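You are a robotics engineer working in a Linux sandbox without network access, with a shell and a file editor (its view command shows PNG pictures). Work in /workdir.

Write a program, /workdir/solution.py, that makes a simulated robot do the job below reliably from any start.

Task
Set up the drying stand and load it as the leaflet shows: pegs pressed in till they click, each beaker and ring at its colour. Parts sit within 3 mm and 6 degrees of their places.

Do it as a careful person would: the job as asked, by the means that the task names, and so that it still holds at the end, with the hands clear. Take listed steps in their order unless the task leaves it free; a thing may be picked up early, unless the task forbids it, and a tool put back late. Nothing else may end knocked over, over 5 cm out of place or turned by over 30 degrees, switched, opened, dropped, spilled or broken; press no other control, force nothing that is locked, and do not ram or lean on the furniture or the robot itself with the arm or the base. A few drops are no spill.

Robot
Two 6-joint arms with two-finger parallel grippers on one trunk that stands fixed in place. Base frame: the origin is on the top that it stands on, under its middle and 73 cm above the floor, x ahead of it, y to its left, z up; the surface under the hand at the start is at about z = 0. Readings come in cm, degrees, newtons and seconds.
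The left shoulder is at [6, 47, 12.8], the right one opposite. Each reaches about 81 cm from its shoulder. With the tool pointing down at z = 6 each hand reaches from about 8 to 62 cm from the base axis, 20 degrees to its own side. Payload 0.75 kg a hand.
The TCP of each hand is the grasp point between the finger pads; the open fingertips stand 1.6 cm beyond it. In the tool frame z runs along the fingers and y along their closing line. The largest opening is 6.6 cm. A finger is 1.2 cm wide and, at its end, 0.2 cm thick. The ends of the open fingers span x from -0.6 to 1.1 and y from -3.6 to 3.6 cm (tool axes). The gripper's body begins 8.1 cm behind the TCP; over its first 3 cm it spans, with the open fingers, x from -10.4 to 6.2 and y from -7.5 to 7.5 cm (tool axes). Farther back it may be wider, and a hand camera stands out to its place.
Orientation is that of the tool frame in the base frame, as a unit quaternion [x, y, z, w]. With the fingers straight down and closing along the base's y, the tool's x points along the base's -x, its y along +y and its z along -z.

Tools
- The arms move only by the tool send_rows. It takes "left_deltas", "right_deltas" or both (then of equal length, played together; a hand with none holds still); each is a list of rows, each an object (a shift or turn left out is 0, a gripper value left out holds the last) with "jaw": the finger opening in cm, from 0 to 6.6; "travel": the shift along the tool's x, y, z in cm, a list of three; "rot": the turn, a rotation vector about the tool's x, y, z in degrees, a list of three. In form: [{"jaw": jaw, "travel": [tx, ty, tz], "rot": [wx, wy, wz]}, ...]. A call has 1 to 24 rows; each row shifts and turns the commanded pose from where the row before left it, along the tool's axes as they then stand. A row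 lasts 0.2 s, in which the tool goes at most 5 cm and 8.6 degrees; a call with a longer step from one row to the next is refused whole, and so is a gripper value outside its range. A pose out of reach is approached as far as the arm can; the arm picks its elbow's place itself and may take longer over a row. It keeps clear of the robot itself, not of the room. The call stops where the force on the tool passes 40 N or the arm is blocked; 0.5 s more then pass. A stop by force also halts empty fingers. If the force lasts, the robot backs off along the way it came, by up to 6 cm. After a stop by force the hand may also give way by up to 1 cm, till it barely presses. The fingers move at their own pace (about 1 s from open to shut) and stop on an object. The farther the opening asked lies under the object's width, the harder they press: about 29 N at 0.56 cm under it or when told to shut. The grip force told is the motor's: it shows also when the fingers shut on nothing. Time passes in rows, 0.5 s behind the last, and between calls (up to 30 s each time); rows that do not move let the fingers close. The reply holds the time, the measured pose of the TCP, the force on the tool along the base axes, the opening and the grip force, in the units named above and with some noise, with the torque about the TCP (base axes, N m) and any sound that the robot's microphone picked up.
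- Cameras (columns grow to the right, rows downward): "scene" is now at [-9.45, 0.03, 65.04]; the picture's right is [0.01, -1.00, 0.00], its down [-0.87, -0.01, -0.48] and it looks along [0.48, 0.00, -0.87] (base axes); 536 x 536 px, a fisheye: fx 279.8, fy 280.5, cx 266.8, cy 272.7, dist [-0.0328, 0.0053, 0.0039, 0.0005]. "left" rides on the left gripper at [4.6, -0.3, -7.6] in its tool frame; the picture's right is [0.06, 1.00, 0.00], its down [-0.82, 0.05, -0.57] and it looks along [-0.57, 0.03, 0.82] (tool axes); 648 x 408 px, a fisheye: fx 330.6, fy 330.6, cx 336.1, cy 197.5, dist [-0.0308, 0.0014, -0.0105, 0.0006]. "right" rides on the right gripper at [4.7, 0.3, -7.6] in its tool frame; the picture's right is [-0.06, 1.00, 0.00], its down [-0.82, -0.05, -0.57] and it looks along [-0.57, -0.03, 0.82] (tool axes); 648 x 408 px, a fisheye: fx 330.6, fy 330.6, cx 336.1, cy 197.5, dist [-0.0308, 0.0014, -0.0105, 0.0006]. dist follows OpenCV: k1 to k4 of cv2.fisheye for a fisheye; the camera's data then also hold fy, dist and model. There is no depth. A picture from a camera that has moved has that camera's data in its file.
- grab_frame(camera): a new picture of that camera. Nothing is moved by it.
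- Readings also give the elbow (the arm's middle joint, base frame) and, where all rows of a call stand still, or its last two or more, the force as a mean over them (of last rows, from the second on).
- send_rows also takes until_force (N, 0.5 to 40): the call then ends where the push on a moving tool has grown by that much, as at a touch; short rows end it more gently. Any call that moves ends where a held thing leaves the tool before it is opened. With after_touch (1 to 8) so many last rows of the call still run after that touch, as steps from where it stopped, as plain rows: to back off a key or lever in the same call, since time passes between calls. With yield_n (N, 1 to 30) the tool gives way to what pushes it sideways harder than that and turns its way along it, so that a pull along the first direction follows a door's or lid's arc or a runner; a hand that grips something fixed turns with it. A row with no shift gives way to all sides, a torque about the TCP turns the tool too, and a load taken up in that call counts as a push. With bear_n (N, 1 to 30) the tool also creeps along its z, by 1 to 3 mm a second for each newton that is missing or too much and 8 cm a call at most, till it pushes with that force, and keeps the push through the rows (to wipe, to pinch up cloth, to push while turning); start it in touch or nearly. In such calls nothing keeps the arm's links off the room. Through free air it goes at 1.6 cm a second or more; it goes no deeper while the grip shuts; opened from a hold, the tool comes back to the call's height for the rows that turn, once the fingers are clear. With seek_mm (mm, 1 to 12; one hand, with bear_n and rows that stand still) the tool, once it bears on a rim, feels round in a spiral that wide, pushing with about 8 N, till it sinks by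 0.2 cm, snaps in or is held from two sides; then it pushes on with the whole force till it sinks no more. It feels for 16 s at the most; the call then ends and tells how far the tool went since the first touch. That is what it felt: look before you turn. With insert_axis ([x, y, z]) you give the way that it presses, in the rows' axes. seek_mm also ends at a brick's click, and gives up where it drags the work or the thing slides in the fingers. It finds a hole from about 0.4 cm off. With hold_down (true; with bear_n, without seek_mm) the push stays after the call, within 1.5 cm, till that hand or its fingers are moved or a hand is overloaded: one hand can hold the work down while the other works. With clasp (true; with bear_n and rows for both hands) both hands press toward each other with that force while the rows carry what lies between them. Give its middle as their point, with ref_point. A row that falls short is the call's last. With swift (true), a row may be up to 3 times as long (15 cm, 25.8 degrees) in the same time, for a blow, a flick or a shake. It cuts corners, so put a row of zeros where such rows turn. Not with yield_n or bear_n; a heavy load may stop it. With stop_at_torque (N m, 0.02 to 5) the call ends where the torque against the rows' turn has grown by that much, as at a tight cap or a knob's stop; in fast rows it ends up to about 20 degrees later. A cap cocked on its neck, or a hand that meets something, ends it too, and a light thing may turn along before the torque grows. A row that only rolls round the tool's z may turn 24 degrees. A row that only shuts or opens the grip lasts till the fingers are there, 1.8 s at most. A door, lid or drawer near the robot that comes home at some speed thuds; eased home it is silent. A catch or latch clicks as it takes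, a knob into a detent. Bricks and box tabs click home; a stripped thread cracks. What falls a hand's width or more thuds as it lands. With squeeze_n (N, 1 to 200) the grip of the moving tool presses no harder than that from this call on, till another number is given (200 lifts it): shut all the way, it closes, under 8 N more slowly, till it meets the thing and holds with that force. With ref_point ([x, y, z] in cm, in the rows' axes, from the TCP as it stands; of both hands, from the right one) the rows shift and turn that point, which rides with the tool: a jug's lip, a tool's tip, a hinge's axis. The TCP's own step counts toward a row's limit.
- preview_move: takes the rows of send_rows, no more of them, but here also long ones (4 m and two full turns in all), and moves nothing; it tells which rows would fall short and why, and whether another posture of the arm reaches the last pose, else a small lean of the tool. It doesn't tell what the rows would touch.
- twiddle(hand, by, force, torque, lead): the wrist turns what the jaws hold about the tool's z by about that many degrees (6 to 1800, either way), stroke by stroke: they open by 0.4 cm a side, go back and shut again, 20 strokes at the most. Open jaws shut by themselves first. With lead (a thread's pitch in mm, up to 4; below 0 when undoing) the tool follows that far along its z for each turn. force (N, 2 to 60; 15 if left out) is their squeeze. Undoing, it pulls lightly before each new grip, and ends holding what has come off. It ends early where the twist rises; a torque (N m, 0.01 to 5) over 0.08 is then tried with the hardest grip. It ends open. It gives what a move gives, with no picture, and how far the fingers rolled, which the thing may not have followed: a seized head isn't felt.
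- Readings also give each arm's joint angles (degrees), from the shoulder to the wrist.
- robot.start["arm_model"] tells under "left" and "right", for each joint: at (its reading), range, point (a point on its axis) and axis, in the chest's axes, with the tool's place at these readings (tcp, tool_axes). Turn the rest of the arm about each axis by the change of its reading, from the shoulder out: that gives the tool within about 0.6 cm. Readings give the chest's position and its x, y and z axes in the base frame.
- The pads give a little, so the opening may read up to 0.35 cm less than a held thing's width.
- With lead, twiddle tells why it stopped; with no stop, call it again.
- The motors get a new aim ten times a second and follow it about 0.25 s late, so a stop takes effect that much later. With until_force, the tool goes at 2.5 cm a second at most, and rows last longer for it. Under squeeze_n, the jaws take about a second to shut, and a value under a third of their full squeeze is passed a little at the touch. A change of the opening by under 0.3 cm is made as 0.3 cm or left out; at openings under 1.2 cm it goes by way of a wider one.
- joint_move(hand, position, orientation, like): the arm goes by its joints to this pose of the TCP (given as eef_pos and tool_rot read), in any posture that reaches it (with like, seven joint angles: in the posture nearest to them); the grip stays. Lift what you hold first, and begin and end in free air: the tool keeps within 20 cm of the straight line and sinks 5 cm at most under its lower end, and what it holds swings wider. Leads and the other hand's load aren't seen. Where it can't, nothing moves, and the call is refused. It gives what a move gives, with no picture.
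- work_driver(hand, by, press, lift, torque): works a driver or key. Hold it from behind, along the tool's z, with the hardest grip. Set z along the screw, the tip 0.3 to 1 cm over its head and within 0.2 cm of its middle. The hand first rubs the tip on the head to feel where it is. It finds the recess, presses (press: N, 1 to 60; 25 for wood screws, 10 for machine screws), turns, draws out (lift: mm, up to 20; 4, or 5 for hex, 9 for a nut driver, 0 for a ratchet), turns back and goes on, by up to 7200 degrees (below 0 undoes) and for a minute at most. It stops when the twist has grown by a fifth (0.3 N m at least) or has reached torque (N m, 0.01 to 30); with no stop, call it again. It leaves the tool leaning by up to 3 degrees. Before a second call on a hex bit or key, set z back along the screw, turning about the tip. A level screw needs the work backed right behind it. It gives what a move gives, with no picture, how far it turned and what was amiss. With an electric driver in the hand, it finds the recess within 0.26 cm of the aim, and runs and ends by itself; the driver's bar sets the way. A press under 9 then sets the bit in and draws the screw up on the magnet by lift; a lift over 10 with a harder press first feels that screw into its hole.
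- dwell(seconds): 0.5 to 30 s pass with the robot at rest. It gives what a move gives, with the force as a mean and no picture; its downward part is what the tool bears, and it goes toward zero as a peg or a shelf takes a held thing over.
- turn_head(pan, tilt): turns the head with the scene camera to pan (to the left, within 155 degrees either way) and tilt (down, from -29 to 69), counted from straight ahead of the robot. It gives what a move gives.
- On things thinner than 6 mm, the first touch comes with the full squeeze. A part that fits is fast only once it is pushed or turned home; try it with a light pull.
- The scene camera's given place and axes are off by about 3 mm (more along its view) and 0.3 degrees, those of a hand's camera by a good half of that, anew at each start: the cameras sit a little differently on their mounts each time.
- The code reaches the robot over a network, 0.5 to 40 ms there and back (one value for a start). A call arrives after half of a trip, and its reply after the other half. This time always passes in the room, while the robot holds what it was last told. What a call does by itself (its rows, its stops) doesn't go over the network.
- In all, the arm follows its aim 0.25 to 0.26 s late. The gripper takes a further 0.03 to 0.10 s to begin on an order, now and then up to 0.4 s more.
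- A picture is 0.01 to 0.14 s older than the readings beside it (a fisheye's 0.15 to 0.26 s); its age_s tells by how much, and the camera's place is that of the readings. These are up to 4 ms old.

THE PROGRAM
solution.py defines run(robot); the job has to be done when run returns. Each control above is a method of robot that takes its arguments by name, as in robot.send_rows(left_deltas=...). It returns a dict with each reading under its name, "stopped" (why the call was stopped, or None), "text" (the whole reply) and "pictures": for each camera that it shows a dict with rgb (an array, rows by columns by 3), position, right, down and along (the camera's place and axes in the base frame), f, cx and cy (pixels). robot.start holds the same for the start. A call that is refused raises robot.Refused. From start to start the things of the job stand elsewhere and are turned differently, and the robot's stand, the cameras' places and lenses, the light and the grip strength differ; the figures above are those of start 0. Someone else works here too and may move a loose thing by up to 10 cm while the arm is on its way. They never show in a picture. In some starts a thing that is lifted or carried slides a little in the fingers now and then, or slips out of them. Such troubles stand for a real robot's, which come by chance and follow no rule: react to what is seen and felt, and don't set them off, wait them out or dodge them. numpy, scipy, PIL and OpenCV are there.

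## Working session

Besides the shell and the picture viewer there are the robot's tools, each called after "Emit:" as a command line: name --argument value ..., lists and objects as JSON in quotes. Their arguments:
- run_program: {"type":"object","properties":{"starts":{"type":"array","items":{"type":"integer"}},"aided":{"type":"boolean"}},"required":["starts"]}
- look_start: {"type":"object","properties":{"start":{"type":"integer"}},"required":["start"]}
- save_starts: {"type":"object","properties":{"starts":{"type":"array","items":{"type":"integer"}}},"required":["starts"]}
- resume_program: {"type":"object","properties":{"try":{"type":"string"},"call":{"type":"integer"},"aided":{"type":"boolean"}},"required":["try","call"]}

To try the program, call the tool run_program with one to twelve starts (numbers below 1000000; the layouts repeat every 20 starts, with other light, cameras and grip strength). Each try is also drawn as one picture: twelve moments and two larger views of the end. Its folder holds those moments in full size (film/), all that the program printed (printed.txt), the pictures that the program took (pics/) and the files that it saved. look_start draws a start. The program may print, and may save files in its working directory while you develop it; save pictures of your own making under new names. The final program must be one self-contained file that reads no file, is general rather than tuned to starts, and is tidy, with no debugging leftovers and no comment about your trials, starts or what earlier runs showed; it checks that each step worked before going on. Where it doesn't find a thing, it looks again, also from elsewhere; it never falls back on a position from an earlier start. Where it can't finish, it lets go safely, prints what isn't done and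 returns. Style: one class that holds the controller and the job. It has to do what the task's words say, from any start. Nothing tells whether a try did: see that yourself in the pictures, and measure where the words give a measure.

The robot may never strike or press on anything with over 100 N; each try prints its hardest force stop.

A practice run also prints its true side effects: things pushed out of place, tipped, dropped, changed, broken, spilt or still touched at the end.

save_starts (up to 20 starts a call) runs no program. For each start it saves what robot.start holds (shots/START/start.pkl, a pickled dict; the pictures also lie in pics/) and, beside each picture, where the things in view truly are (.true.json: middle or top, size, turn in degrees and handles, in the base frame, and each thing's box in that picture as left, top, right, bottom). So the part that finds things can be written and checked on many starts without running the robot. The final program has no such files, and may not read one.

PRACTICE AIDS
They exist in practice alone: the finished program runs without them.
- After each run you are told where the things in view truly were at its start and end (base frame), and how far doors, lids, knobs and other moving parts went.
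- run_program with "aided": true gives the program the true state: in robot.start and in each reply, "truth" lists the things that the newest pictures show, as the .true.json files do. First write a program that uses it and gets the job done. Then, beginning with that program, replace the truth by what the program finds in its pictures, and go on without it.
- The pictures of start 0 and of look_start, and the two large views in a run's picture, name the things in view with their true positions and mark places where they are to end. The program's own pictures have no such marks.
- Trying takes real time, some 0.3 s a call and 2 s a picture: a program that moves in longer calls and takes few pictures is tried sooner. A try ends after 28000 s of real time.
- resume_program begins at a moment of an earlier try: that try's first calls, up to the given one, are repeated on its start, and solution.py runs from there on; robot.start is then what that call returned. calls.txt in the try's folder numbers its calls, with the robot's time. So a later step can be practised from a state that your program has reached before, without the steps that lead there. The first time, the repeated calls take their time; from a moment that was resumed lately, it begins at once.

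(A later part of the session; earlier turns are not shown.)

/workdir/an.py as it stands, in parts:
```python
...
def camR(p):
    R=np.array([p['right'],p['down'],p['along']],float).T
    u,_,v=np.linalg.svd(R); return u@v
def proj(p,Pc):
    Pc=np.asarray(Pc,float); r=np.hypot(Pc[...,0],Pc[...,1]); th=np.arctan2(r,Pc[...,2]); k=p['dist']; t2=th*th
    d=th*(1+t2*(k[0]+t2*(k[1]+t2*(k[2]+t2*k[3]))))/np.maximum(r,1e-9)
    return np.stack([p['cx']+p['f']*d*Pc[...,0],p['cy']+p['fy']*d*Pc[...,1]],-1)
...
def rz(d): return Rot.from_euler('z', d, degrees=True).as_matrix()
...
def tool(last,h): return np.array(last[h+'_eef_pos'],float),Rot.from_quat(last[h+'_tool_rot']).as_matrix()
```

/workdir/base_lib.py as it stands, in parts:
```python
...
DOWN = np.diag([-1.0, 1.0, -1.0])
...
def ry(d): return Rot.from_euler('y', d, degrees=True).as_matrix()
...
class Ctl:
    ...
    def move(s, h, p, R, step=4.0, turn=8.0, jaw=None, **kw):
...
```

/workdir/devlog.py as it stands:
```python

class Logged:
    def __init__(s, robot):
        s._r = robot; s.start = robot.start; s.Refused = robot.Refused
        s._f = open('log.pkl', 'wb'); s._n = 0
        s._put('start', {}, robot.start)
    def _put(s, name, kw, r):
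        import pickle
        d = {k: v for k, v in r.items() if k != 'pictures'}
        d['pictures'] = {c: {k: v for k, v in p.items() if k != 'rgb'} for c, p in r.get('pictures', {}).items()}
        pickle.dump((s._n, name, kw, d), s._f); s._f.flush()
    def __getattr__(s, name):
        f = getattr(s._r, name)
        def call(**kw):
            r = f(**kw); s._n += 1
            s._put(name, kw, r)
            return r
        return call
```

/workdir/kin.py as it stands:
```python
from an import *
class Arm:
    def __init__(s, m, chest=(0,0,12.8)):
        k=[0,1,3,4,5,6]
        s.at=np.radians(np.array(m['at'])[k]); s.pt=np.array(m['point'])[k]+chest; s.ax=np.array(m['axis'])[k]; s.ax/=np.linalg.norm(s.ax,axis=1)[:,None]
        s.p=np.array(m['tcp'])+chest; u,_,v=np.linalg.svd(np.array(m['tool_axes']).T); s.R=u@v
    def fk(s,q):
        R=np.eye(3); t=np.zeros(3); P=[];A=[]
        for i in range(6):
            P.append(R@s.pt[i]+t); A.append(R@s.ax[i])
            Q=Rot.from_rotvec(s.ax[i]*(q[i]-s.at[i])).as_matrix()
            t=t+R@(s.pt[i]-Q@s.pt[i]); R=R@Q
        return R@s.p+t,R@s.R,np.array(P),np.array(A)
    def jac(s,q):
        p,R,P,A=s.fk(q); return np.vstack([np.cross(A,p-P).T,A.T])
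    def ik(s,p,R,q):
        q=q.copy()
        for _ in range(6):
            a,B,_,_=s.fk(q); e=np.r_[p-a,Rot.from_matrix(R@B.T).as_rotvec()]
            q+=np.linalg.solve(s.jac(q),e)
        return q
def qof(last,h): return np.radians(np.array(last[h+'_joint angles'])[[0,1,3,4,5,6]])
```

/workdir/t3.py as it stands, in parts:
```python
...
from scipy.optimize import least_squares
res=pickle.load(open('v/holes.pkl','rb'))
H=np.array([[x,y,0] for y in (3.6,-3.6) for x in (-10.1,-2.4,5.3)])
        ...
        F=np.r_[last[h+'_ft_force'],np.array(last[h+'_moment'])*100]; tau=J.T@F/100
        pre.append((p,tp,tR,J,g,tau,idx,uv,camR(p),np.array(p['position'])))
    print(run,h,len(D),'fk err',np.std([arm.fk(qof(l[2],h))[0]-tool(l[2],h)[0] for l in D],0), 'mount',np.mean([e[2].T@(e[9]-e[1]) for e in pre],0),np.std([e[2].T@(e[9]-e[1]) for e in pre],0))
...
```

```bash
cd /workdir; cat > ed.py <<'EOF'
from kin import *
W=dict(hole=(-.33,-.34,-.33),pink=(.8,-1,.2),yellow=(.5,.5,-1),blue=(-.8,-.2,1),slab=(-1,0,1),white=(.33,.34,.33))
def edges(img,uv,n,w,reach):
    s=np.arange(-reach-2,reach+2.01,0.5); t=np.c_[-n[:,1],n[:,0]]
    prof=0
    for k in (-1,0,1):
        m=(uv[:,None]+s[None,:,None]*n[:,None]+k*t[:,None]).astype(np.float32)
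        prof=prof+cv2.remap(img,m[...,0],m[...,1],cv2.INTER_LINEAR,borderMode=cv2.BORDER_REPLICATE)/3
    f=(prof/(prof.mean(1,keepdims=True)+12)*w[:,None]).sum(2)
    g=(f[:,:-6]+f[:,1:-5]+f[:,2:-4]-f[:,4:-2]-f[:,5:-1]-f[:,6:])/3; s=s[3:-3]
    k=np.argmax((g*np.exp(-.5*(s/(reach+1))**2))[:,1:-1],1)+1; i=np.arange(len(k))
    a,b,c=g[i,k-1],g[i,k],g[i,k+1]
    d=np.clip(.5*(a-c)/np.minimum(a-2*b+c,-1e-6),-1,1)
    return s[k]+.5*d,b
def circle(c,r,n):
    a=np.arange(n)*2*np.pi/n; d=np.c_[np.cos(a),np.sin(a),0*a]
    return np.array(c)+r*d,d
def line(a,b,n,out):
    t=(np.arange(n)+.5)/n; return np.array(a)+t[:,None]*(np.array(b)-np.array(a,float)),np.tile(np.array(out,float),(n,1))
G0=dict(x0=-10.1,x1=-2.4,x2=5.3,ya=3.6,yb=-3.6,rh=.5,sw=.65,sl=3.0,H=1.8,cx=11.5,cy=0,cr=1.1,ci=.75,ct=5.4,L=14.7,Wd=7.2)
def model(g):
    P=[];D=[];K=[]
    def add(pd,k): P.append(pd[0]);D.append(pd[1]);K.extend([k]*len(pd[0]))
    H=g['H']
    for i,col in enumerate(('pink','yellow','blue')):
        x=g['x%d'%i]
        for y in (g['ya'],g['yb']):
            p,d=circle((x,y,H),g['rh'],16); m=d[:,1]*np.sign(y)>-.8; add((p[m],d[m]),'hole')
        for s in (-1,1): add(line((x+s*g['sw'],-2.7,H),(x+s*g['sw'],2.7,H),10,(s,0,0)),col)
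    for s in (-1,1):
        add(line((s*g['L'],-6.5,H),(s*g['L'],6.5,H),10,(s,0,0)),'slab'); add(line((-14,s*g['Wd'],H),(14,s*g['Wd'],H),20,(0,s,0)),'slab')
        add(line((s*g['L'],-6.5,0),(s*g['L'],6.5,0),10,(s,0,0)),'foot'); add(line((-14,s*g['Wd'],0),(14,s*g['Wd'],0),20,(0,s,0)),'foot')
    add(circle((g['cx'],g['cy'],g['ct']),g['ci'],20),'bore')
    return np.vstack(P),np.vstack(D),np.array(K)
W['foot']=W['slab']; W['bore']=W['hole']
EOF
cat > t5.py <<'EOF'
from ed import *
from scipy.optimize import least_squares
res=pickle.load(open('v/holes.pkl','rb'))
Hh=np.array([[x,y,1.8] for y in (3.6,-3.6) for x in (-10.1,-2.4,5.3)])
P,D,K=model(G0); Wv=np.array([W[k] for k in K])
out={}; tiles=[]
for run,(L,T,am) in res.items():
    Rb=rz(T['yaw']); cb=np.r_[T['centre'][:2],0]; o=[]
    for cam,p,last,idx,uv,f in L:
        img=cv2.imread(f)[:,:,::-1].astype(np.float32)
        R0=Rb.T@camR(p); c0=Rb.T@(p['position']-cb)
        pose=lambda x:(c0+x[:3],Rot.from_rotvec(x[3:]).as_matrix()@R0)
        pr=lambda x,Q:proj(p,(Q-pose(x)[0])@pose(x)[1])
        x=least_squares(lambda x:np.r_[(pr(x,Hh[idx])-uv).ravel(),x*.01],np.zeros(6)).x
        dark=cv2.dilate(cv2.morphologyEx((img.max(2)<62).astype(np.uint8),cv2.MORPH_OPEN,np.ones((19,19))),np.ones((31,31)))
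        for reach in (8,5,4):
            c,R=pose(x); u=pr(x,P); t=pr(x,P+.01*np.cross([0,0,1],D))-u; n=np.c_[t[:,1],-t[:,0]]; n/=np.linalg.norm(n,axis=1)[:,None]; n*=np.sign(((pr(x,P+.01*D)-u)*n).sum(1))[:,None]
            ok=(u>6).all(1)&(u<[642,402]).all(1)&(np.hypot(u[:,0]-p['cx'],u[:,1]-p['cy'])<320)
            ui=np.clip(u,0,[647,407]).astype(int); ok&=dark[ui[:,1],ui[:,0]]==0
            facing=((c-P)*D).sum(1)>0
            ok&=~((K=='slab')&facing)&~((K=='foot')&~facing)
            d,st=edges(img,u,n,Wv,reach); ok&=st>np.where((K=='slab')|(K=='foot'),.06,.15)
            tg=u+d[:,None]*n; use=ok&(K!='foot')&(K!='bore')
            x=least_squares(lambda x:((pr(x,P[use])-tg[use])*n[use]).sum(1),x,loss='cauchy',f_scale=1).x
        o.append(dict(cam=cam,p=p,last=last,ok=ok,tg=tg,n=n,pose=pose(x),f=f))
        if len(o)%9==0:
            v=cv2.resize(img.astype(np.uint8)[:,:,::-1],None,fx=2,fy=2,interpolation=cv2.INTER_CUBIC)
            for a,b in zip(pr(x,P)[ok],tg[ok]): cv2.circle(v,tuple(np.int32(a*2+1)),1,(0,0,255),-1); cv2.circle(v,tuple(np.int32(b*2+1)),1,(0,255,0),-1)
            tiles.append(v[:500,200:1100])
    out[run]=(o,T,am)
pickle.dump(out,open('v/edges.pkl','wb'))
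cv2.imwrite('v/a.png',np.vstack([np.hstack(tiles[0:2]),np.hstack(tiles[2:4]),np.hstack(tiles[6:8])]))
EOF
python3 t5.py
```

```text
(no output)
```

View /workdir/v/a.png

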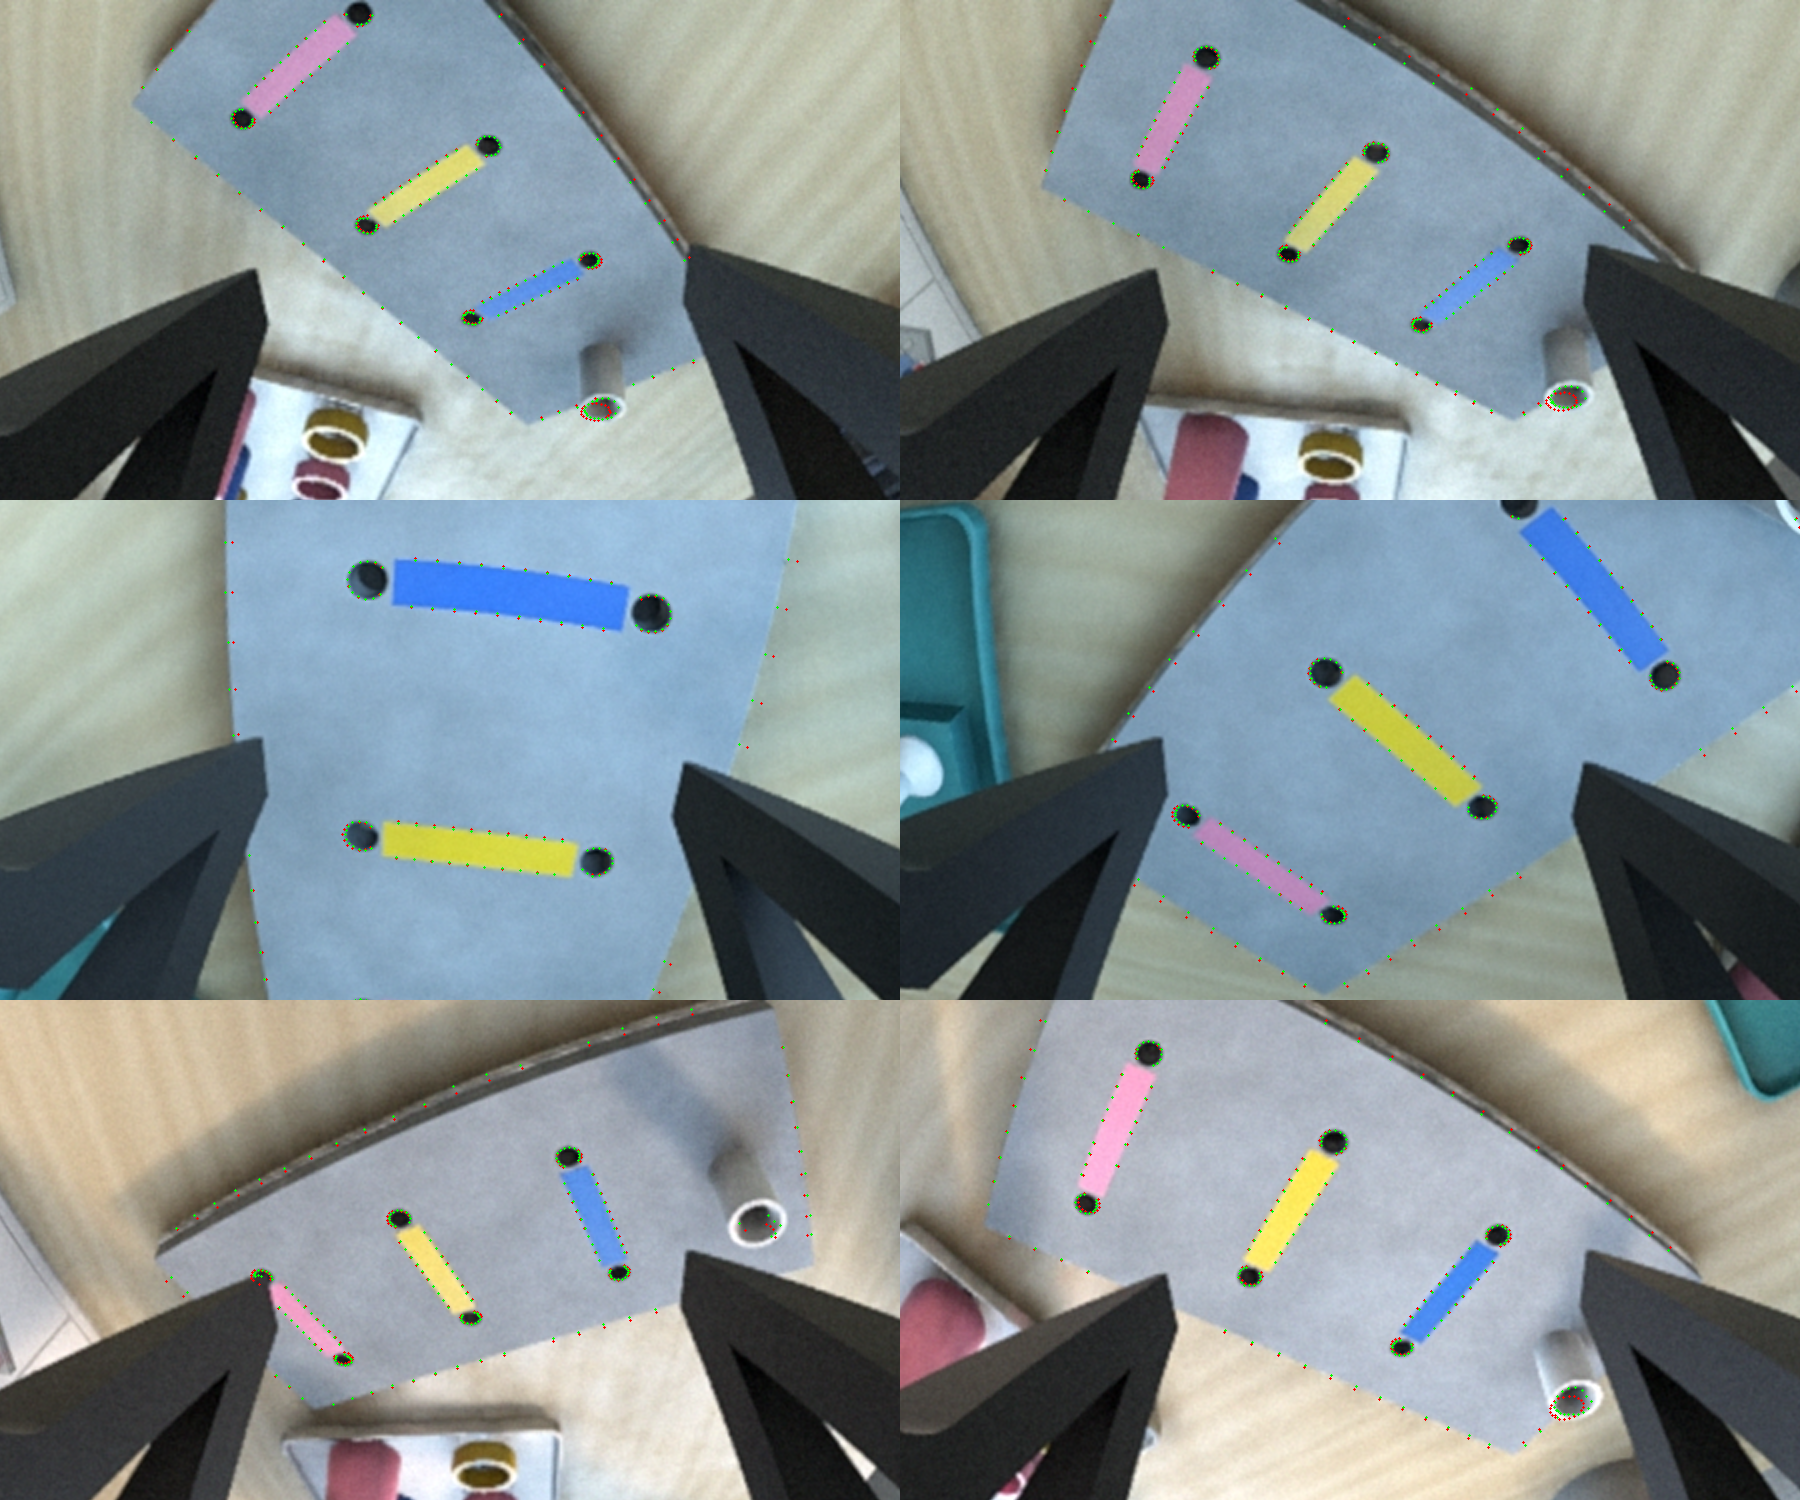

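```bash
cd /workdir; cat > t6.py <<'EOF'
from ed import *
from scipy.optimize import least_squares
import sys
use=sys.argv[1]
data=pickle.load(open('v/edges.pkl','rb'))
keys=list(G0); g0=np.array([G0[k] for k in keys])
P0,D,K=model(G0)
dP=[]
for k in keys:
    g=dict(G0); g[k]+=1; dP.append(model(g)[0]-P0)
dP=np.array(dP)
fr=[]
for ri,(run,(o,T,am)) in enumerate(data.items()):
    for e in o:
        h=e['cam']; arm=Arm(am[h]); q=qof(e['last'],h); tp,tR=tool(e['last'],h); q=arm.ik(tp,tR,q); a,B,Pj,A=arm.fk(q); J=arm.jac(q)
        com=[(Pj[1]+Pj[2])/2,(Pj[2]+Pj[4])/2,Pj[4]+(a-Pj[4])*.5]
        g=np.array([sum(np.cross(c-Pj[j],[0,0,-1])@A[j] for c in com[{1:0,2:1,3:2,4:2}[j]:]) for j in (1,2,3,4)])/50
        R=camR(e['p']); c=np.array(e['p']['position'])
        fr.append(dict(e,ri=ri,ai=ri*2+(h=='left'),T=T,J=J,g=g,tp=tp,tR=tR,R=R,c=c,Pj=Pj,A=A,q=q))
NA=22
def campose(e,x):
    dq=x[:6].copy()
    if 'g' in use: dq[1:5]+=x[15:19]*e['g']
    R=np.eye(3); t=np.zeros(3)
    Q=Rot.from_rotvec(e['A']*np.radians(dq)[:,None]).as_matrix()
    for i in range(6): t=t+R@(e['Pj'][i]-Q[i]@e['Pj'][i]); R=R@Q[i]
    c=e['c']+(e['tR']@x[6:9] if 't' in use else 0); c=R@c+t; Rc=R@e['R']
    if 'm' in use: Rc=Rc@Rot.from_rotvec(np.radians(x[9:12])).as_matrix()
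    if 'b' in use: c=c+x[12:15]
    if 'r' in use:
        Q=Rot.from_rotvec(np.radians(np.r_[x[19:21],0])).as_matrix(); c=e['Pj'][0]+Q@(c-e['Pj'][0]); Rc=Q@Rc
    return c,Rc
sig=np.r_[[4]*6,[.2]*3,[.2]*3,[.5]*3,[1]*4,[.5]*3]
def fres(e,x):
    gx=x[:len(keys)]; P=P0+np.tensordot(gx,dP,1)
    s=x[len(keys)+3*e['ri']:][:3]; a=x[len(keys)+6+NA*e['ai']:][:NA]
    m=e['ok']&(K!='foot')
    Wp=P[m]@rz(e['T']['yaw']+s[2]).T+np.r_[e['T']['centre'][:2]+s[:2],0]
    c,R=campose(e,a)
    return ((proj(e['p'],(Wp-c)@R)-e['tg'][m])*e['n'][m]).sum(1)
N=len(keys)+6+4*NA
pri=np.r_[[.01 if k in('ct',) else 1 for k in keys],[.03,.03,.3]*2,np.tile(sig,4)]
x=np.zeros(N)
for it in range(9):
    Hs=np.diag(1/pri**2); b=-x/pri**2; rs=[]
    for e in fr:
        r=fres(e,x); idx=list(range(len(keys)))+list(len(keys)+3*e['ri']+np.arange(3))+list(len(keys)+6+NA*e['ai']+np.arange(NA))
        J=np.zeros((len(r),N))
        for i in idx:
            y=x.copy(); y[i]+=1e-4; J[:,i]=(fres(e,y)-r)/1e-4
        sc=max(.6,30/3**it); w=1/(1+(r/sc)**2)/1.5**2
        Hs+=J.T@(J*w[:,None]); b-=J.T@(w*r); rs.append(r)
    x+=np.linalg.solve(Hs,b)
r=np.concatenate(rs); print(use,'mad',1.48*np.median(np.abs(r)))
print({k:round(float(v),3) for k,v in zip(keys,g0+x[:len(keys)])})
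print(x[len(keys):][:6])
for a in x[len(keys)+6:].reshape(4,NA): print('dq',a[:6],'t',a[6:9],'m',a[9:12],'b',a[12:15],'g',a[15:19],'r',a[19:21])
# per-frame residual pose at the tcp
E=[]
for e in fr:
    a=x[len(keys)+6+NA*e['ai']:][:NA]; c,R=campose(e,a); s=x[len(keys)+3*e['ri']:][:3]; P=P0+np.tensordot(x[:len(keys)],dP,1); m=e['ok']&(K!='foot')
    Wp=P[m]@rz(e['T']['yaw']+s[2]).T+np.r_[e['T']['centre'][:2]+s[:2],0]
    f=lambda d:((proj(e['p'],(Wp+d-c)@R)-e['tg'][m])*e['n'][m]).sum(1)
    z=least_squares(f,np.zeros(3),loss='cauchy',f_scale=.5); E.append(np.r_[z.x*10,1.48*np.median(abs(z.fun))])
E=np.array(E); print('frame shift mm std',E[:,:3].std(0),'max',abs(E[:,:3]).max(0),'mad after',E[:,3].mean())
pickle.dump((x,keys,[(e['f'],campose(e,x[len(keys)+6+NA*e['ai']:][:NA])) for e in fr]),open('v/fit_%s.pkl'%use,'wb'))
EOF
(python3 t6.py tm; python3 t6.py tmg ) > v/o1.txt & (python3 t6.py tmgb; python3 t6.py tmgbr) > v/o2.txt; wait; cat v/o1.txt v/o2.txt
```

```text
tm mad 0.34106233443843215
{'x0': -10.208, 'x1': -2.597, 'x2': 5.01, 'ya': 3.204, 'yb': -3.798, 'rh': 0.473, 'sw': 0.601, 'sl': 3.0, 'H': 2.018, 'cx': 11.307, 'cy': -0.133, 'cr': 1.1, 'ci': 0.787, 'ct': 5.403, 'L': 14.491, 'Wd': 7.008}
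[ 0.15 -0.24 -0.38 -0.1  -0.12 -0.68]
dq [ 1.56  0.26 -0.29 -4.31 -0.54 -5.65] t [-0.04  0.03  0.29] m [-0.13  0.06  0.01] b [0. 0. 0.] g [0. 0. 0. 0.] r [0. 0.]
dq [-1.09  0.01 -0.44  3.76  0.28  1.88] t [ 0.15  0.04 -0.22] m [-0.43  0.26  0.16] b [0. 0. 0.] g [0. 0. 0. 0.] r [0. 0.]
dq [ 0.49  0.15 -0.26 -2.13  1.16 -0.06] t [ 0.11 -0.07  0.09] m [0.09 0.11 0.09] b [0. 0. 0.] g [0. 0. 0. 0.] r [0. 0.]
dq [ 1.21  0.05 -0.12 -1.86 -1.08  2.04] t [ 0.15  0.1  -0.2 ] m [-0.08 -0.11 -0.09] b [0. 0. 0.] g [0. 0. 0. 0.] r [0. 0.]
frame shift mm std [0.16 0.2  0.29] max [0.53 0.94 0.84] mad after 0.24358582030876372
tmg mad 0.3143766677976673
{'x0': -10.21, 'x1': -2.6, 'x2': 5.007, 'ya': 3.199, 'yb': -3.799, 'rh': 0.473, 'sw': 0.601, 'sl': 3.0, 'H': 1.993, 'cx': 11.293, 'cy': -0.128, 'cr': 1.1, 'ci': 0.788, 'ct': 5.401, 'L': 14.49, 'Wd': 7.006}
[ 0.1  -0.11 -0.25  0.01 -0.07 -0.65]
dq [ 1.65  0.72 -0.94 -4.27 -0.45 -5.7 ] t [-0.04  0.02  0.33] m [-0.15  0.07  0.02] b [0. 0. 0.] g [-0.16  0.4  -0.21 -0.17] r [0. 0.]
dq [-1.11 -1.15  0.14  3.77  0.02  1.97] t [ 0.1   0.07 -0.14] m [-0.29  0.2   0.12] b [0. 0. 0.] g [ 0.35  0.11  1.85 -0.19] r [0. 0.]
dq [ 0.37  0.87 -1.11 -2.1   1.36 -0.19] t [ 0.14 -0.04  0.05] m [0.   0.05 0.05] b [0. 0. 0.] g [-0.18  0.4  -1.03  0.25] r [0. 0.]
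dq [ 1.06  0.41 -0.37 -1.86 -0.99  1.94] t [ 0.16  0.09 -0.23] m [-0.1  -0.1  -0.08] b [0. 0. 0.] g [-0.1   0.1  -0.53  0.26] r [0. 0.]
frame shift mm std [0.15 0.19 0.23] max [0.48 0.67 0.89] mad after 0.23955073933178786
tmgb mad 0.28132400082306935
{'x0': -10.194, 'x1': -2.583, 'x2': 5.021, 'ya': 3.191, 'yb': -3.803, 'rh': 0.473, 'sw': 0.6, 'sl': 3.0, 'H': 1.998, 'cx': 11.307, 'cy': -0.136, 'cr': 1.1, 'ci': 0.786, 'ct': 5.4, 'L': 14.482, 'Wd': 7.002}
[ 0.   -0.   -0.11  0.    0.   -0.25]
dq [ 1.6   0.74 -0.84 -4.29 -0.48 -5.86] t [-0.04  0.01  0.32] m [-0.16  0.07  0.02] b [-0.15  0.16  0.03] g [-0.15  0.32 -0.13 -0.31] r [0. 0.]
dq [-1.54 -0.34 -0.44  3.74  0.09  1.75] t [ 0.08  0.09 -0.19] m [-0.27  0.18  0.1 ] b [-0.58  0.19 -0.09] g [ 0.1   0.09 -0.09  0.5 ] r [0. 0.]
dq [ 0.73  0.18 -0.51 -2.13  1.34 -0.17] t [ 0.15 -0.04  0.04] m [-0.02  0.03  0.04] b [ 0.33  0.13 -0.08] g [-0.    0.25 -0.08 -0.52] r [0. 0.]
dq [ 0.47  0.47 -0.41 -1.86 -1.02  1.77] t [ 0.16  0.09 -0.19] m [-0.11 -0.08 -0.07] b [-0.51 -0.16  0.1 ] g [-0.11  0.17 -0.15  0.44] r [0. 0.]
frame shift mm std [0.12 0.14 0.2 ] max [0.33 0.44 0.6 ] mad after 0.22936293741466496
tmgbr mad 0.26842384314215884
{'x0': -10.207, 'x1': -2.602, 'x2': 5.006, 'ya': 3.194, 'yb': -3.803, 'rh': 0.473, 'sw': 0.601, 'sl': 3.0, 'H': 1.981, 'cx': 11.292, 'cy': -0.134, 'cr': 1.1, 'ci': 0.789, 'ct': 5.4, 'L': 14.487, 'Wd': 7.006}
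[ 0.   -0.   -0.11  0.    0.   -0.24]
dq [ 1.59  0.68 -0.8  -4.3  -0.47 -5.88] t [-0.03  0.01  0.31] m [-0.18  0.07  0.02] b [-0.14  0.14  0.  ] g [-0.15  0.27 -0.26 -0.33] r [-0.02  0.1 ]
dq [-1.53 -0.04 -0.44  3.74  0.08  1.75] t [ 0.08  0.09 -0.2 ] m [-0.26  0.17  0.1 ] b [-0.55  0.17 -0.06] g [0.09 0.09 0.22 0.44] r [-0.22 -0.08]
dq [ 0.75  0.4  -0.48 -2.15  1.36 -0.19] t [ 0.15 -0.04  0.02] m [-0.02  0.02  0.03] b [ 0.35  0.12 -0.14] g [-0.02  0.14  0.04 -0.36] r [0.24 0.07]
dq [ 0.51  0.07 -0.18 -1.89 -0.98  1.78] t [ 0.17  0.07 -0.21] m [-0.15 -0.04 -0.04] b [-0.44 -0.15  0.06] g [-0.08 -0.04 -0.44  0.33] r [0.18 0.39]
frame shift mm std [0.1  0.12 0.17] max [0.32 0.47 0.46] mad after 0.22205711877188714
```

```bash
cd /workdir; cat > exp2.py <<'EOF'

class Arm:
    def __init__(s, m, chest=(0,0,12.8)):
        k=[0,1,3,4,5,6]
        s.at=np.radians(np.array(m['at'])[k]); s.pt=np.array(m['point'])[k]+chest; s.ax=np.array(m['axis'])[k]; s.ax/=np.linalg.norm(s.ax,axis=1)[:,None]
        s.p=np.array(m['tcp'])+chest; u,_,v=np.linalg.svd(np.array(m['tool_axes']).T); s.R=u@v
    def fk(s,q):
        R=np.eye(3); t=np.zeros(3); P=[];A=[]
        for i in range(6):
            P.append(R@s.pt[i]+t); A.append(R@s.ax[i])
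            Q=Rot.from_rotvec(s.ax[i]*(q[i]-s.at[i])).as_matrix()
            t=t+R@(s.pt[i]-Q@s.pt[i]); R=R@Q
        return R@s.p+t,R@s.R,np.array(P),np.array(A)
    def jac(s,q):
        p,R,P,A=s.fk(q); return np.vstack([np.cross(A,p-P).T,A.T])
    def ik(s,p,R,q):
        q=q.copy()
        for _ in range(6):
            a,B,_,_=s.fk(q); e=np.r_[p-a,Rot.from_matrix(R@B.T).as_rotvec()]
            q+=np.linalg.solve(s.jac(q),e)
        return q

def run(robot):
    np.set_printoptions(precision=2, suppress=True, linewidth=170)
    robot = Logged(robot)
    c = Ctl(robot); h='right'
    arm=Arm(robot.start['arm_model'][h])
    def qm(): return arm.ik(*c.pose(h),np.radians(np.array(c.last[h+'_joint angles'])[[0,1,3,4,5,6]]))
    c.move('left', [25, 32, 28], DOWN)
    c.move(h,[30,0,12],rz(60)@ry(-10)@DOWN)
    for i in range(4):
        print(np.degrees(qm()), c.pose(h)[0]); c.last=robot.dwell(seconds=.5)
    q0=arm.ik(*c.cmd[h],qm())
    for j,amp in ((1,.3),(2,.3),(0,.15),(4,.2),(3,.2),(5,.3)):
        print('joint',j)
        for k in [1,2,3,4,5,4,3,2,1,0,-1,-2,-3,-4,-5,-4,-3,-2,-1,0]:
            q=q0.copy(); q[j]+=np.radians(k*amp)
            p,R=arm.fk(q)[:2]
            rows=c.rows(h,p,R); c.cmd[h]=(p,R)
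            c.last=robot.send_rows(right_deltas=rows); a=np.degrees(qm()-q0)
            c.last=robot.dwell(seconds=.5); b=np.degrees(qm()-q0)
            print('%5.2f'%(k*amp),'%5.2f'%a[j],b,c.last['right_ft_force'],c.last['right_moment'])
EOF
cat base_lib.py devlog.py exp2.py > solution.py
```

```text
(no output)
```

Emit:
run_program --starts '[0]'

```text
start 0: the program ran to its end; ended at 224 s after 246 calls; force stops 0; side effects: none; picture: runs/004_start0/film.png
truly, at the start (base frame, cm): stone drying stand base middle [26.1, -1.3, 2.7], turned 148.0 degrees; pink beaker middle [37.1, 19.0, 4.6], turned -90.0 degrees; pink beaker ring middle [28.8, 26.7, 1.5], turned -90.0 degrees; yellow beaker middle [37.2, 34.2, 4.6], turned -90.0 degrees; yellow beaker ring middle [28.7, 19.5, 1.5], turned -90.0 degrees; blue beaker middle [37.2, 26.6, 4.6], turned -90.0 degrees; blue beaker ring middle [28.8, 33.9, 1.5], turned -90.0 degrees; small green brush middle [25.6, -28.2, 6.8], turned -90.0 degrees; long drying peg middle [38.6, -21.6, 4.8], turned -90.0 degrees; short drying peg middle [32.6, -21.7, 3.6], turned -90.0 degrees; long drying peg middle [38.6, -28.1, 4.8], turned -90.0 degrees; short drying peg middle [32.6, -28.2, 3.6], turned -90.0 degrees; long drying peg middle [38.6, -34.6, 4.8], turned -90.0 degrees; short drying peg middle [32.6, -34.7, 3.6], turned -90.0 degrees; white beaker tray middle [33.0, 26.7, 0.7], turned -90.0 degrees; teal peg tray middle [32.6, -28.2, 1.7], turned -90.0 degrees
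truly, at the end (base frame, cm): stone drying stand base middle [26.1, -1.3, 2.7], turned 148.0 degrees; pink beaker middle [37.1, 19.0, 4.6], turned -90.0 degrees; pink beaker ring middle [28.8, 26.7, 1.5], turned -90.0 degrees; yellow beaker middle [37.2, 34.2, 4.6], turned -90.0 degrees; yellow beaker ring middle [28.7, 19.5, 1.5], turned -90.0 degrees; blue beaker middle [37.2, 26.6, 4.6], turned -90.0 degrees; blue beaker ring middle [28.8, 33.9, 1.5], turned -90.0 degrees; small green brush middle [25.6, -28.2, 6.8], turned -90.0 degrees; long drying peg middle [38.6, -21.6, 4.8], turned -90.0 degrees; short drying peg middle [32.6, -21.7, 3.6], turned -90.0 degrees; long drying peg middle [38.6, -28.1, 4.8], turned -90.0 degrees; short drying peg middle [32.6, -28.2, 3.6], turned -90.0 degrees; long drying peg middle [38.6, -34.6, 4.8], turned -90.0 degrees; short drying peg middle [32.6, -34.7, 3.6], turned -90.0 degrees; white beaker tray middle [33.0, 26.7, 0.7], turned -90.0 degrees; teal peg tray middle [32.6, -28.2, 1.7], turned -90.0 degrees
-0.27, 0.05, -0.01]
-0.60 -0.76 [ 0.09 -0.2   0.24 -0.76 -0.34  0.39] [2.1, 4.7, 2.3] [-0.14, 0.19, -0.05]
-0.80 -0.89 [ 0.09 -0.18  0.43 -1.02 -0.1   0.36] [-2.3, -5.4, -1.2] [0.13, -0.09, -0.03]
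-1.00 -1.07 [ 0.11 -0.21  0.46 -1.33 -0.17  0.2 ] [-1.8, -4.1, -0.9] [0.06, 0.05, -0.04]
-0.80 -1.29 [ 0.1  -0.14  0.23 -1.29  0.24  0.17] [-4.9, -10.1, -2.0] [0.17, -0.15, 0.01]
-0.60 -1.10 [ 0.11 -0.18  0.27 -1.17  0.01  0.26] [-0.2, 0.7, 0.3] [-0.26, 0.03, 0.01]
-0.40 -0.85 [ 0.12 -0.14  0.11 -0.78  0.3   0.33] [-5.8, -11.3, -2.5] [0.18, -0.17, 0.0]
-0.20 -0.78 [ 0.11 -0.16  0.14 -0.78  0.29  0.32] [-5.6, -10.1, -2.2] [0.19, -0.14, 0.03]
 0.00 -0.61 [ 0.07 -0.24  0.3  -0.61 -0.17  0.25] [1.2, 1.5, 2.0] [-0.27, 0.03, 0.02]
joint 5
 0.30  0.25 [ 0.07 -0.24  0.3  -0.61 -0.17  0.25] [0.5, 0.7, 1.3] [-0.24, 0.03, 0.03]
 0.60  0.48 [ 0.12 -0.12  0.09 -0.37  0.3   0.49] [-3.8, -7.1, -2.0] [0.18, -0.2, 0.02]
 0.90  0.73 [ 0.11 -0.17  0.14 -0.33 -0.01  0.73] [-0.4, 0.7, 1.9] [-0.32, 0.03, 0.03]
 1.20  1.10 [ 0.09 -0.21  0.22 -0.26 -0.1   1.1 ] [-1.5, -4.3, 0.1] [0.17, 0.0, 0.0]
 1.50  1.38 [ 0.1  -0.21  0.22 -0.29 -0.1   1.38] [-1.3, -3.7, 0.2] [0.16, 0.0, 0.0]
 1.20  1.38 [ 0.1  -0.21  0.22 -0.29 -0.1   1.38] [-1.0, -4.1, -0.3] [0.2, -0.03, 0.02]
 0.90  1.38 [ 0.1  -0.21  0.22 -0.29 -0.1   1.38] [-1.3, -3.6, -0.4] [0.12, -0.05, -0.02]
 0.60  0.95 [ 0.09 -0.23  0.24 -0.25 -0.11  0.95] [-1.6, -2.8, -0.3] [0.09, -0.13, 0.0]
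 0.30  0.52 [ 0.08 -0.21  0.21 -0.21 -0.11  0.52] [-1.7, -2.5, -1.1] [0.1, -0.11, 0.0]
 0.00  0.32 [ 0.12 -0.18  0.15 -0.29 -0.02  0.32] [-1.4, -3.1, -0.8] [0.11, -0.1, -0.01]
-0.30 -0.17 [ 0.08 -0.22  0.22 -0.12 -0.12 -0.44] [-2.9, -6.8, -0.8] [0.16, -0.23, -0.03]
-0.60 -0.44 [ 0.08 -0.22  0.22 -0.12 -0.12 -0.44] [-3.2, -6.8, -1.6] [0.21, -0.19, 0.0]
-0.90 -0.79 [ 0.12 -0.2   0.18 -0.2  -0.04 -0.79] [-3.5, -6.5, -1.8] [0.16, -0.18, -0.01]
-1.20 -0.79 [ 0.12 -0.2   0.18 -0.2  -0.04 -0.79] [-4.2, -6.7, -1.7] [0.15, -0.18, 0.0]
-1.50 -1.22 [ 0.08 -0.24  0.28 -0.05 -0.15 -1.22] [-4.4, -6.0, -0.8] [0.14, -0.13, 0.01]
-1.20 -1.22 [ 0.08 -0.24  0.28 -0.05 -0.15 -1.22] [-3.6, -6.7, -1.5] [0.15, -0.16, -0.03]
-0.90 -0.88 [ 0.13 -0.2   0.2  -0.19 -0.06 -0.88] [-3.1, -7.2, -1.8] [0.23, -0.1, 0.02]
-0.60 -0.77 [ 0.11 -0.25  0.29 -0.1  -0.15 -0.77] [-3.7, -7.3, -1.2] [0.22, -0.11, -0.03]
-0.30 -0.50 [ 0.11 -0.27  0.33 -0.12 -0.17 -0.5 ] [-4.1, -6.9, -1.6] [0.23, -0.11, -0.01]
 0.00 -0.28 [ 0.09 -0.2   0.2  -0.07 -0.01 -0.28] [-3.4, -6.4, -1.6] [0.24, -0.1, 0.05]
```

```bash
cd /workdir; cat runs/004_start0/printed.txt | head -95
```

```text
move left [25 32 28] err [ 0.2  -0.34  0.  ] [-0.34 -0.34  0.11] F [4.8, -5.3, 4.8] None [] 0.93
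move right [30  0 12] err [ 0.04 -0.34  0.17] [-0.52 -0.08 -0.47] F [-6.2, -10.6, -1.5] None [] 1.06
[63.09 28.41 70.21 -0.97 71.88  3.71] [30.04 -0.34 12.17]
[63.09 28.5  70.14 -0.97 71.86  3.71] [30.06 -0.31 12.13]
[63.08 28.39 70.34 -0.93 71.61  3.69] [30.06 -0.31 12.13]
[63.08 28.39 70.34 -0.93 71.61  3.69] [30.06 -0.31 12.13]
joint 1
 0.30 -0.03 [-0.1  -0.03  0.21 -0.26  0.2   0.14] [-5.2, -11.3, -2.2] [0.01, -0.09, -0.02]
 0.60  0.04 [-0.13  0.06  0.09 -0.3  -0.05  0.23] [-1.3, -1.9, 3.6] [-0.24, 0.08, -0.04]
 0.90  0.38 [-0.07  0.55  0.05 -0.24  0.02  0.17] [-3.2, -8.1, -1.3] [0.13, -0.17, 0.02]
 1.20  0.75 [ 0.02  0.75  0.21 -0.39 -0.11  0.3 ] [-2.9, -7.6, 0.4] [0.08, 0.09, -0.01]
 1.50  1.33 [-0.    1.32  0.   -0.2   0.22  0.39] [-5.1, -10.1, -0.2] [0.11, -0.11, 0.01]
 1.20  1.26 [-0.01  1.27 -0.3  -0.2   0.58  0.38] [-6.1, -11.5, -2.3] [0.19, -0.16, 0.0]
 0.90  1.31 [-0.    1.31 -0.31 -0.27  0.19  0.09] [-0.9, -0.5, -1.8] [0.22, -0.04, 0.0]
 0.60  1.28 [-0.02  1.28 -0.26 -0.33  0.08 -0.01] [3.7, 8.7, 1.2] [-0.19, 0.18, 0.01]
 0.30  1.29 [ 0.01  1.27 -0.4  -0.33  0.23  0.02] [5.4, 9.6, 0.3] [-0.22, 0.08, -0.02]
 0.00  1.22 [ 0.01  1.22 -0.32 -0.33  0.2   0.02] [3.4, 4.4, -2.8] [0.16, -0.01, 0.04]
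-0.30  1.03 [ 0.02  1.04 -0.33 -0.31  0.23  0.13] [7.7, 13.8, -0.1] [-0.22, 0.02, 0.0]
-0.60  0.85 [-0.04  0.85 -0.33 -0.1   0.29  0.01] [4.8, 9.4, -3.3] [0.16, -0.18, -0.01]
-0.90  0.52 [-0.02  0.52 -0.38 -0.25  0.23 -0.03] [6.8, 11.1, -1.3] [-0.14, 0.16, 0.01]
-1.20  0.44 [ 0.04  0.41 -0.38 -0.4   0.56  0.05] [1.7, 2.9, -5.7] [0.25, -0.03, 0.02]
-1.50 -0.29 [ 0.05 -0.29 -0.26 -0.43  0.06  0.11] [7.5, 15.5, 0.4] [-0.19, 0.06, 0.0]
-1.20 -0.26 [ 0.03 -0.28 -0.1  -0.49  0.19  0.11] [2.4, 5.5, -2.0] [0.03, 0.02, 0.04]
-0.90 -0.27 [ 0.03 -0.3  -0.03 -0.33  0.19  0.13] [-0.2, 0.1, -3.3] [0.17, -0.15, 0.01]
-0.60 -0.28 [ 0.04 -0.28 -0.06 -0.33  0.2   0.14] [0.8, 0.8, -1.3] [-0.22, 0.03, 0.01]
-0.30 -0.32 [ 0.04 -0.32 -0.07 -0.33  0.25  0.14] [-5.8, -11.2, -2.2] [0.19, -0.07, 0.01]
 0.00 -0.25 [ 0.04 -0.25 -0.21 -0.33  0.32  0.14] [-1.3, -3.3, 1.9] [-0.15, 0.09, 0.02]
joint 2
 0.30  0.20 [ 0.04 -0.31  0.3  -0.2   0.06  0.12] [1.3, 1.8, 2.7] [-0.19, 0.11, -0.03]
 0.60  0.28 [ 0.01 -0.25  0.31 -0.3   0.05  0.11] [0.8, 1.0, 2.5] [0.09, 0.02, 0.01]
 0.90  0.85 [ 0.02 -0.17  0.87 -0.3  -0.18  0.03] [2.7, 3.1, 3.4] [-0.18, 0.18, -0.02]
 1.20  0.95 [ 0.01 -0.23  0.95 -0.1   0.09  0.06] [-4.1, -6.3, -0.7] [0.17, -0.16, 0.0]
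 1.50  1.42 [ 0.04 -0.25  1.46 -0.35 -0.1   0.21] [1.5, 4.4, 2.9] [-0.21, 0.2, 0.0]
 1.20  1.18 [ 0.09 -0.25  1.29 -0.39  0.22  0.27] [-5.2, -11.5, -1.3] [0.29, -0.06, -0.01]
 0.90  1.24 [ 0.06 -0.22  1.24 -0.12  0.22  0.17] [-4.5, -8.0, 0.1] [-0.19, 0.01, 0.0]
 0.60  0.95 [ 0.08 -0.24  1.05 -0.32  0.13  0.18] [-3.3, -7.2, -0.4] [-0.17, 0.18, 0.0]
 0.30  0.49 [ 0.03 -0.21  0.49 -0.24  0.34  0.11] [-4.5, -11.6, -1.9] [0.25, 0.01, 0.02]
 0.00  0.50 [ 0.06 -0.21  0.45 -0.43  0.1   0.09] [-4.1, -9.4, -2.9] [-0.04, 0.14, -0.02]
-0.30 -0.08 [ 0.04 -0.23 -0.08 -0.27  0.26  0.13] [-2.0, -2.1, -0.3] [-0.24, 0.05, -0.02]
-0.60 -0.44 [ 0.07 -0.25 -0.44 -0.3   0.39  0.16] [-6.0, -10.8, -2.3] [0.2, -0.16, 0.0]
-0.90 -0.45 [ 0.04 -0.26 -0.52 -0.36 -0.04  0.08] [-4.6, -11.2, -2.3] [0.16, 0.04, -0.01]
-1.20 -0.79 [ 0.04 -0.25 -0.82 -0.15  0.13  0.03] [-5.6, -9.8, -1.8] [0.1, -0.08, 0.04]
-1.50 -1.16 [ 0.02 -0.16 -1.16 -0.29  0.18  0.15] [-1.6, -3.2, 0.3] [-0.19, 0.23, -0.03]
-1.20 -1.12 [ 0.01 -0.18 -1.12 -0.29  0.17  0.14] [-1.1, -2.7, 0.5] [-0.08, 0.04, -0.01]
-0.90 -0.95 [ 0.   -0.24 -0.95 -0.25 -0.11  0.12] [2.2, 4.2, 3.1] [-0.21, 0.13, 0.01]
-0.60 -0.89 [ 0.03 -0.19 -0.89 -0.15  0.14  0.02] [-1.1, -1.3, 1.5] [0.17, -0.2, -0.01]
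-0.30 -0.40 [ 0.04 -0.24 -0.41 -0.29 -0.06  0.07] [2.1, 3.3, 2.2] [0.12, 0.04, 0.0]
 0.00  0.10 [ 0.09 -0.25  0.1  -0.38 -0.24  0.2 ] [2.1, 3.5, 2.7] [-0.16, 0.17, -0.02]
joint 0
 0.15  0.10 [ 0.15 -0.22  0.16 -0.39 -0.33  0.27] [1.9, 4.4, 3.3] [-0.21, 0.18, 0.01]
 0.30  0.23 [ 0.23 -0.28  0.28 -0.39  0.02  0.19] [-3.5, -7.8, -2.0] [0.27, -0.05, -0.05]
 0.45  0.46 [ 0.46 -0.21  0.12 -0.44  0.27  0.17] [-3.5, -10.1, -2.5] [0.24, -0.01, -0.02]
 0.60  0.64 [ 0.64 -0.28  0.28 -0.53  0.08  0.22] [-4.3, -8.8, -1.5] [0.2, -0.01, -0.04]
 0.75  0.83 [ 0.83 -0.25  0.2  -0.57  0.15  0.47] [-4.9, -10.2, -2.0] [0.23, -0.02, 0.03]
 0.60  0.82 [ 0.82 -0.24  0.19 -0.56  0.15  0.46] [-4.8, -10.5, -1.5] [0.2, -0.01, 0.02]
 0.45  0.82 [ 0.82 -0.24  0.19 -0.56  0.15  0.46] [-5.0, -8.7, -1.8] [0.21, -0.07, -0.01]
 0.30  0.68 [ 0.68 -0.24  0.09 -0.53  0.24  0.26] [-4.9, -7.9, -0.3] [0.03, 0.03, -0.01]
 0.15  0.50 [ 0.5  -0.23  0.11 -0.52  0.21  0.23] [-1.4, -3.5, 0.7] [-0.03, 0.06, 0.03]
 0.00  0.37 [ 0.37 -0.22  0.09 -0.51  0.22  0.25] [-2.6, -4.2, -0.4] [-0.03, 0.01, -0.02]
-0.15  0.19 [ 0.19 -0.22  0.07 -0.49  0.24  0.23] [-4.9, -8.1, -0.8] [0.02, -0.05, -0.01]
-0.30  0.02 [ 0.02 -0.21  0.05 -0.46  0.24  0.05] [-4.7, -8.0, -0.8] [0.0, -0.06, 0.01]
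-0.45 -0.12 [-0.12 -0.23  0.09 -0.56  0.28  0.19] [-2.1, -4.8, 1.8] [0.01, 0.08, 0.01]
-0.60 -0.26 [-0.26 -0.19  0.02 -0.54  0.32  0.15] [-3.1, -5.4, 0.0] [-0.06, 0.01, 0.03]
-0.75 -0.47 [-0.47 -0.15 -0.05 -0.52  0.34  0.09] [-2.7, -4.2, 0.2] [-0.04, 0.03, 0.01]
-0.60 -0.45 [-0.45 -0.17 -0.03 -0.53  0.33  0.21] [-2.3, -5.3, 0.5] [-0.03, 0.02, 0.01]
-0.45 -0.45 [-0.45 -0.16 -0.03 -0.54  0.34  0.37] [-1.5, -4.1, 0.0] [-0.03, 0.04, 0.02]
-0.30 -0.27 [-0.27 -0.17 -0.01 -0.56  0.31  0.4 ] [-4.0, -7.8, -1.0] [0.03, 0.0, 0.02]
-0.15 -0.18 [-0.18 -0.19  0.05 -0.55  0.28  0.23] [-3.4, -7.9, -0.6] [-0.03, -0.06, 0.0]
 0.00  0.04 [ 0.05 -0.2   0.03 -0.58  0.31  0.31] [-2.1, -3.7, 0.6] [-0.11, 0.03, -0.04]
joint 4
 0.20  0.31 [ 0.05 -0.2   0.03 -0.58  0.31  0.31] [-2.2, -4.7, 0.4] [-0.07, -0.02, 0.0]
 0.40  0.31 [ 0.05 -0.2   0.03 -0.58  0.31  0.31] [1.1, 3.2, 3.0] [-0.21, 0.08, -0.01]
 0.60  0.72 [ 0.03 -0.29  0.17 -0.42  0.72  0.3 ] [-4.2, -7.8, -2.1] [0.2, -0.18, 0.0]
 0.80  0.72 [ 0.03 -0.29  0.17 -0.42  0.72  0.3 ] [-0.2, -0.3, 0.8] [-0.06, -0.06, 0.01]
 1.00  0.72 [ 0.03 -0.29  0.17 -0.42  0.72  0.3 ] [0.2, -0.6, 0.9] [-0.05, -0.08, 0.04]
 0.80  0.72 [ 0.03 -0.29  0.18 -0.42  0.7   0.3 ] [0.1, -0.2, 1.2] [-0.06, -0.06, 0.0]
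 0.60  0.70 [ 0.03 -0.29  0.18 -0.42  0.7   0.3 ] [-3.9, -7.5, -1.4] [0.07, -0.14, 0.04]
 0.40  0.29 [ 0.04 -0.28  0.19 -0.26  0.3   0.39] [-0.9, -1.2, 1.3] [-0.2, 0.07, -0.01]
 0.20  0.30 [ 0.04 -0.28  0.19 -0.26  0.3   0.39] [-0.3, -1.2, 1.5] [-0.27, 0.05, 0.01]
 0.00  0.30 [ 0.04 -0.28  0.19 -0.26  0.3   0.39] [-3.0, -6.7, -0.6] [-0.07, -0.05, 0.01]
-0.20 -0.40 [ 0.06 -0.29  0.19 -0.45 -0.4   0.29] [2.6, 3.1, 3.3] [-0.12, 0.17, 0.02]
-0.40 -0.40 [ 0.06 -0.29  0.19 -0.45 -0.4   0.29] [-0.1, -1.5, 1.2] [0.01, 0.09, 0.01]
-0.60 -0.40 [ 0.06 -0.29  0.19 -0.45 -0.4   0.29] [-4.5, -9.0, -1.5] [0.13, 0.01, -0.01]
-0.80 -0.85 [ 0.02 -0.26  0.15 -0.18 -0.82  0.29] [-0.3, 0.9, 2.5] [-0.24, 0.07, 0.0]
-1.00 -0.82 [ 0.02 -0.26  0.15 -0.18 -0.82  0.29] [0.4, 0.8, 2.0] [-0.26, 0.07, 0.03]
-0.80 -0.82 [ 0.02 -0.26  0.15 -0.18 -0.82  0.29] [1.2, 0.2, 2.3] [-0.27, 0.03, 0.0]
-0.60 -1.00 [-0.   -0.29  0.35 -0.18 -1.    0.27] [2.5, 5.6, 3.2] [-0.22, 0.05, -0.01]
-0.40 -0.29 [ 0.02 -0.18  0.16 -0.31 -0.28  0.22] [-2.7, -6.4, -1.1] [0.15, 0.03, -0.03]
-0.20 -0.28 [ 0.02 -0.18  0.16 -0.31 -0.28  0.22] [0.1, -0.6, 1.1] [-0.03, 0.1, 0.02]
 0.00 -0.28 [ 0.02 -0.18  0.16 -0.31 -0.28  0.22] [1.8, 3.6, 2.0] [-0.08, 0.14, -0.02]
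joint 3
 0.20  0.08 [ 0.01 -0.28  0.37  0.08 -0.22  0.28] [-1.9, -2.9, 0.1] [0.09, -0.12, -0.03]
 0.40  0.08 [ 0.01 -0.28  0.37  0.08 -0.22  0.28] [0.5, 1.4, 1.6] [0.01, -0.07, 0.03]
 0.60  0.08 [ 0.01 -0.28  0.37  0.08 -0.22  0.28] [-2.1, -5.5, -1.3] [0.14, -0.15, 0.03]
 0.80  0.14 [ 0.12 -0.26  0.3   0.43  0.13  0.3 ] [-5.3, -9.9, -2.7] [0.18, -0.21, 0.0]
```

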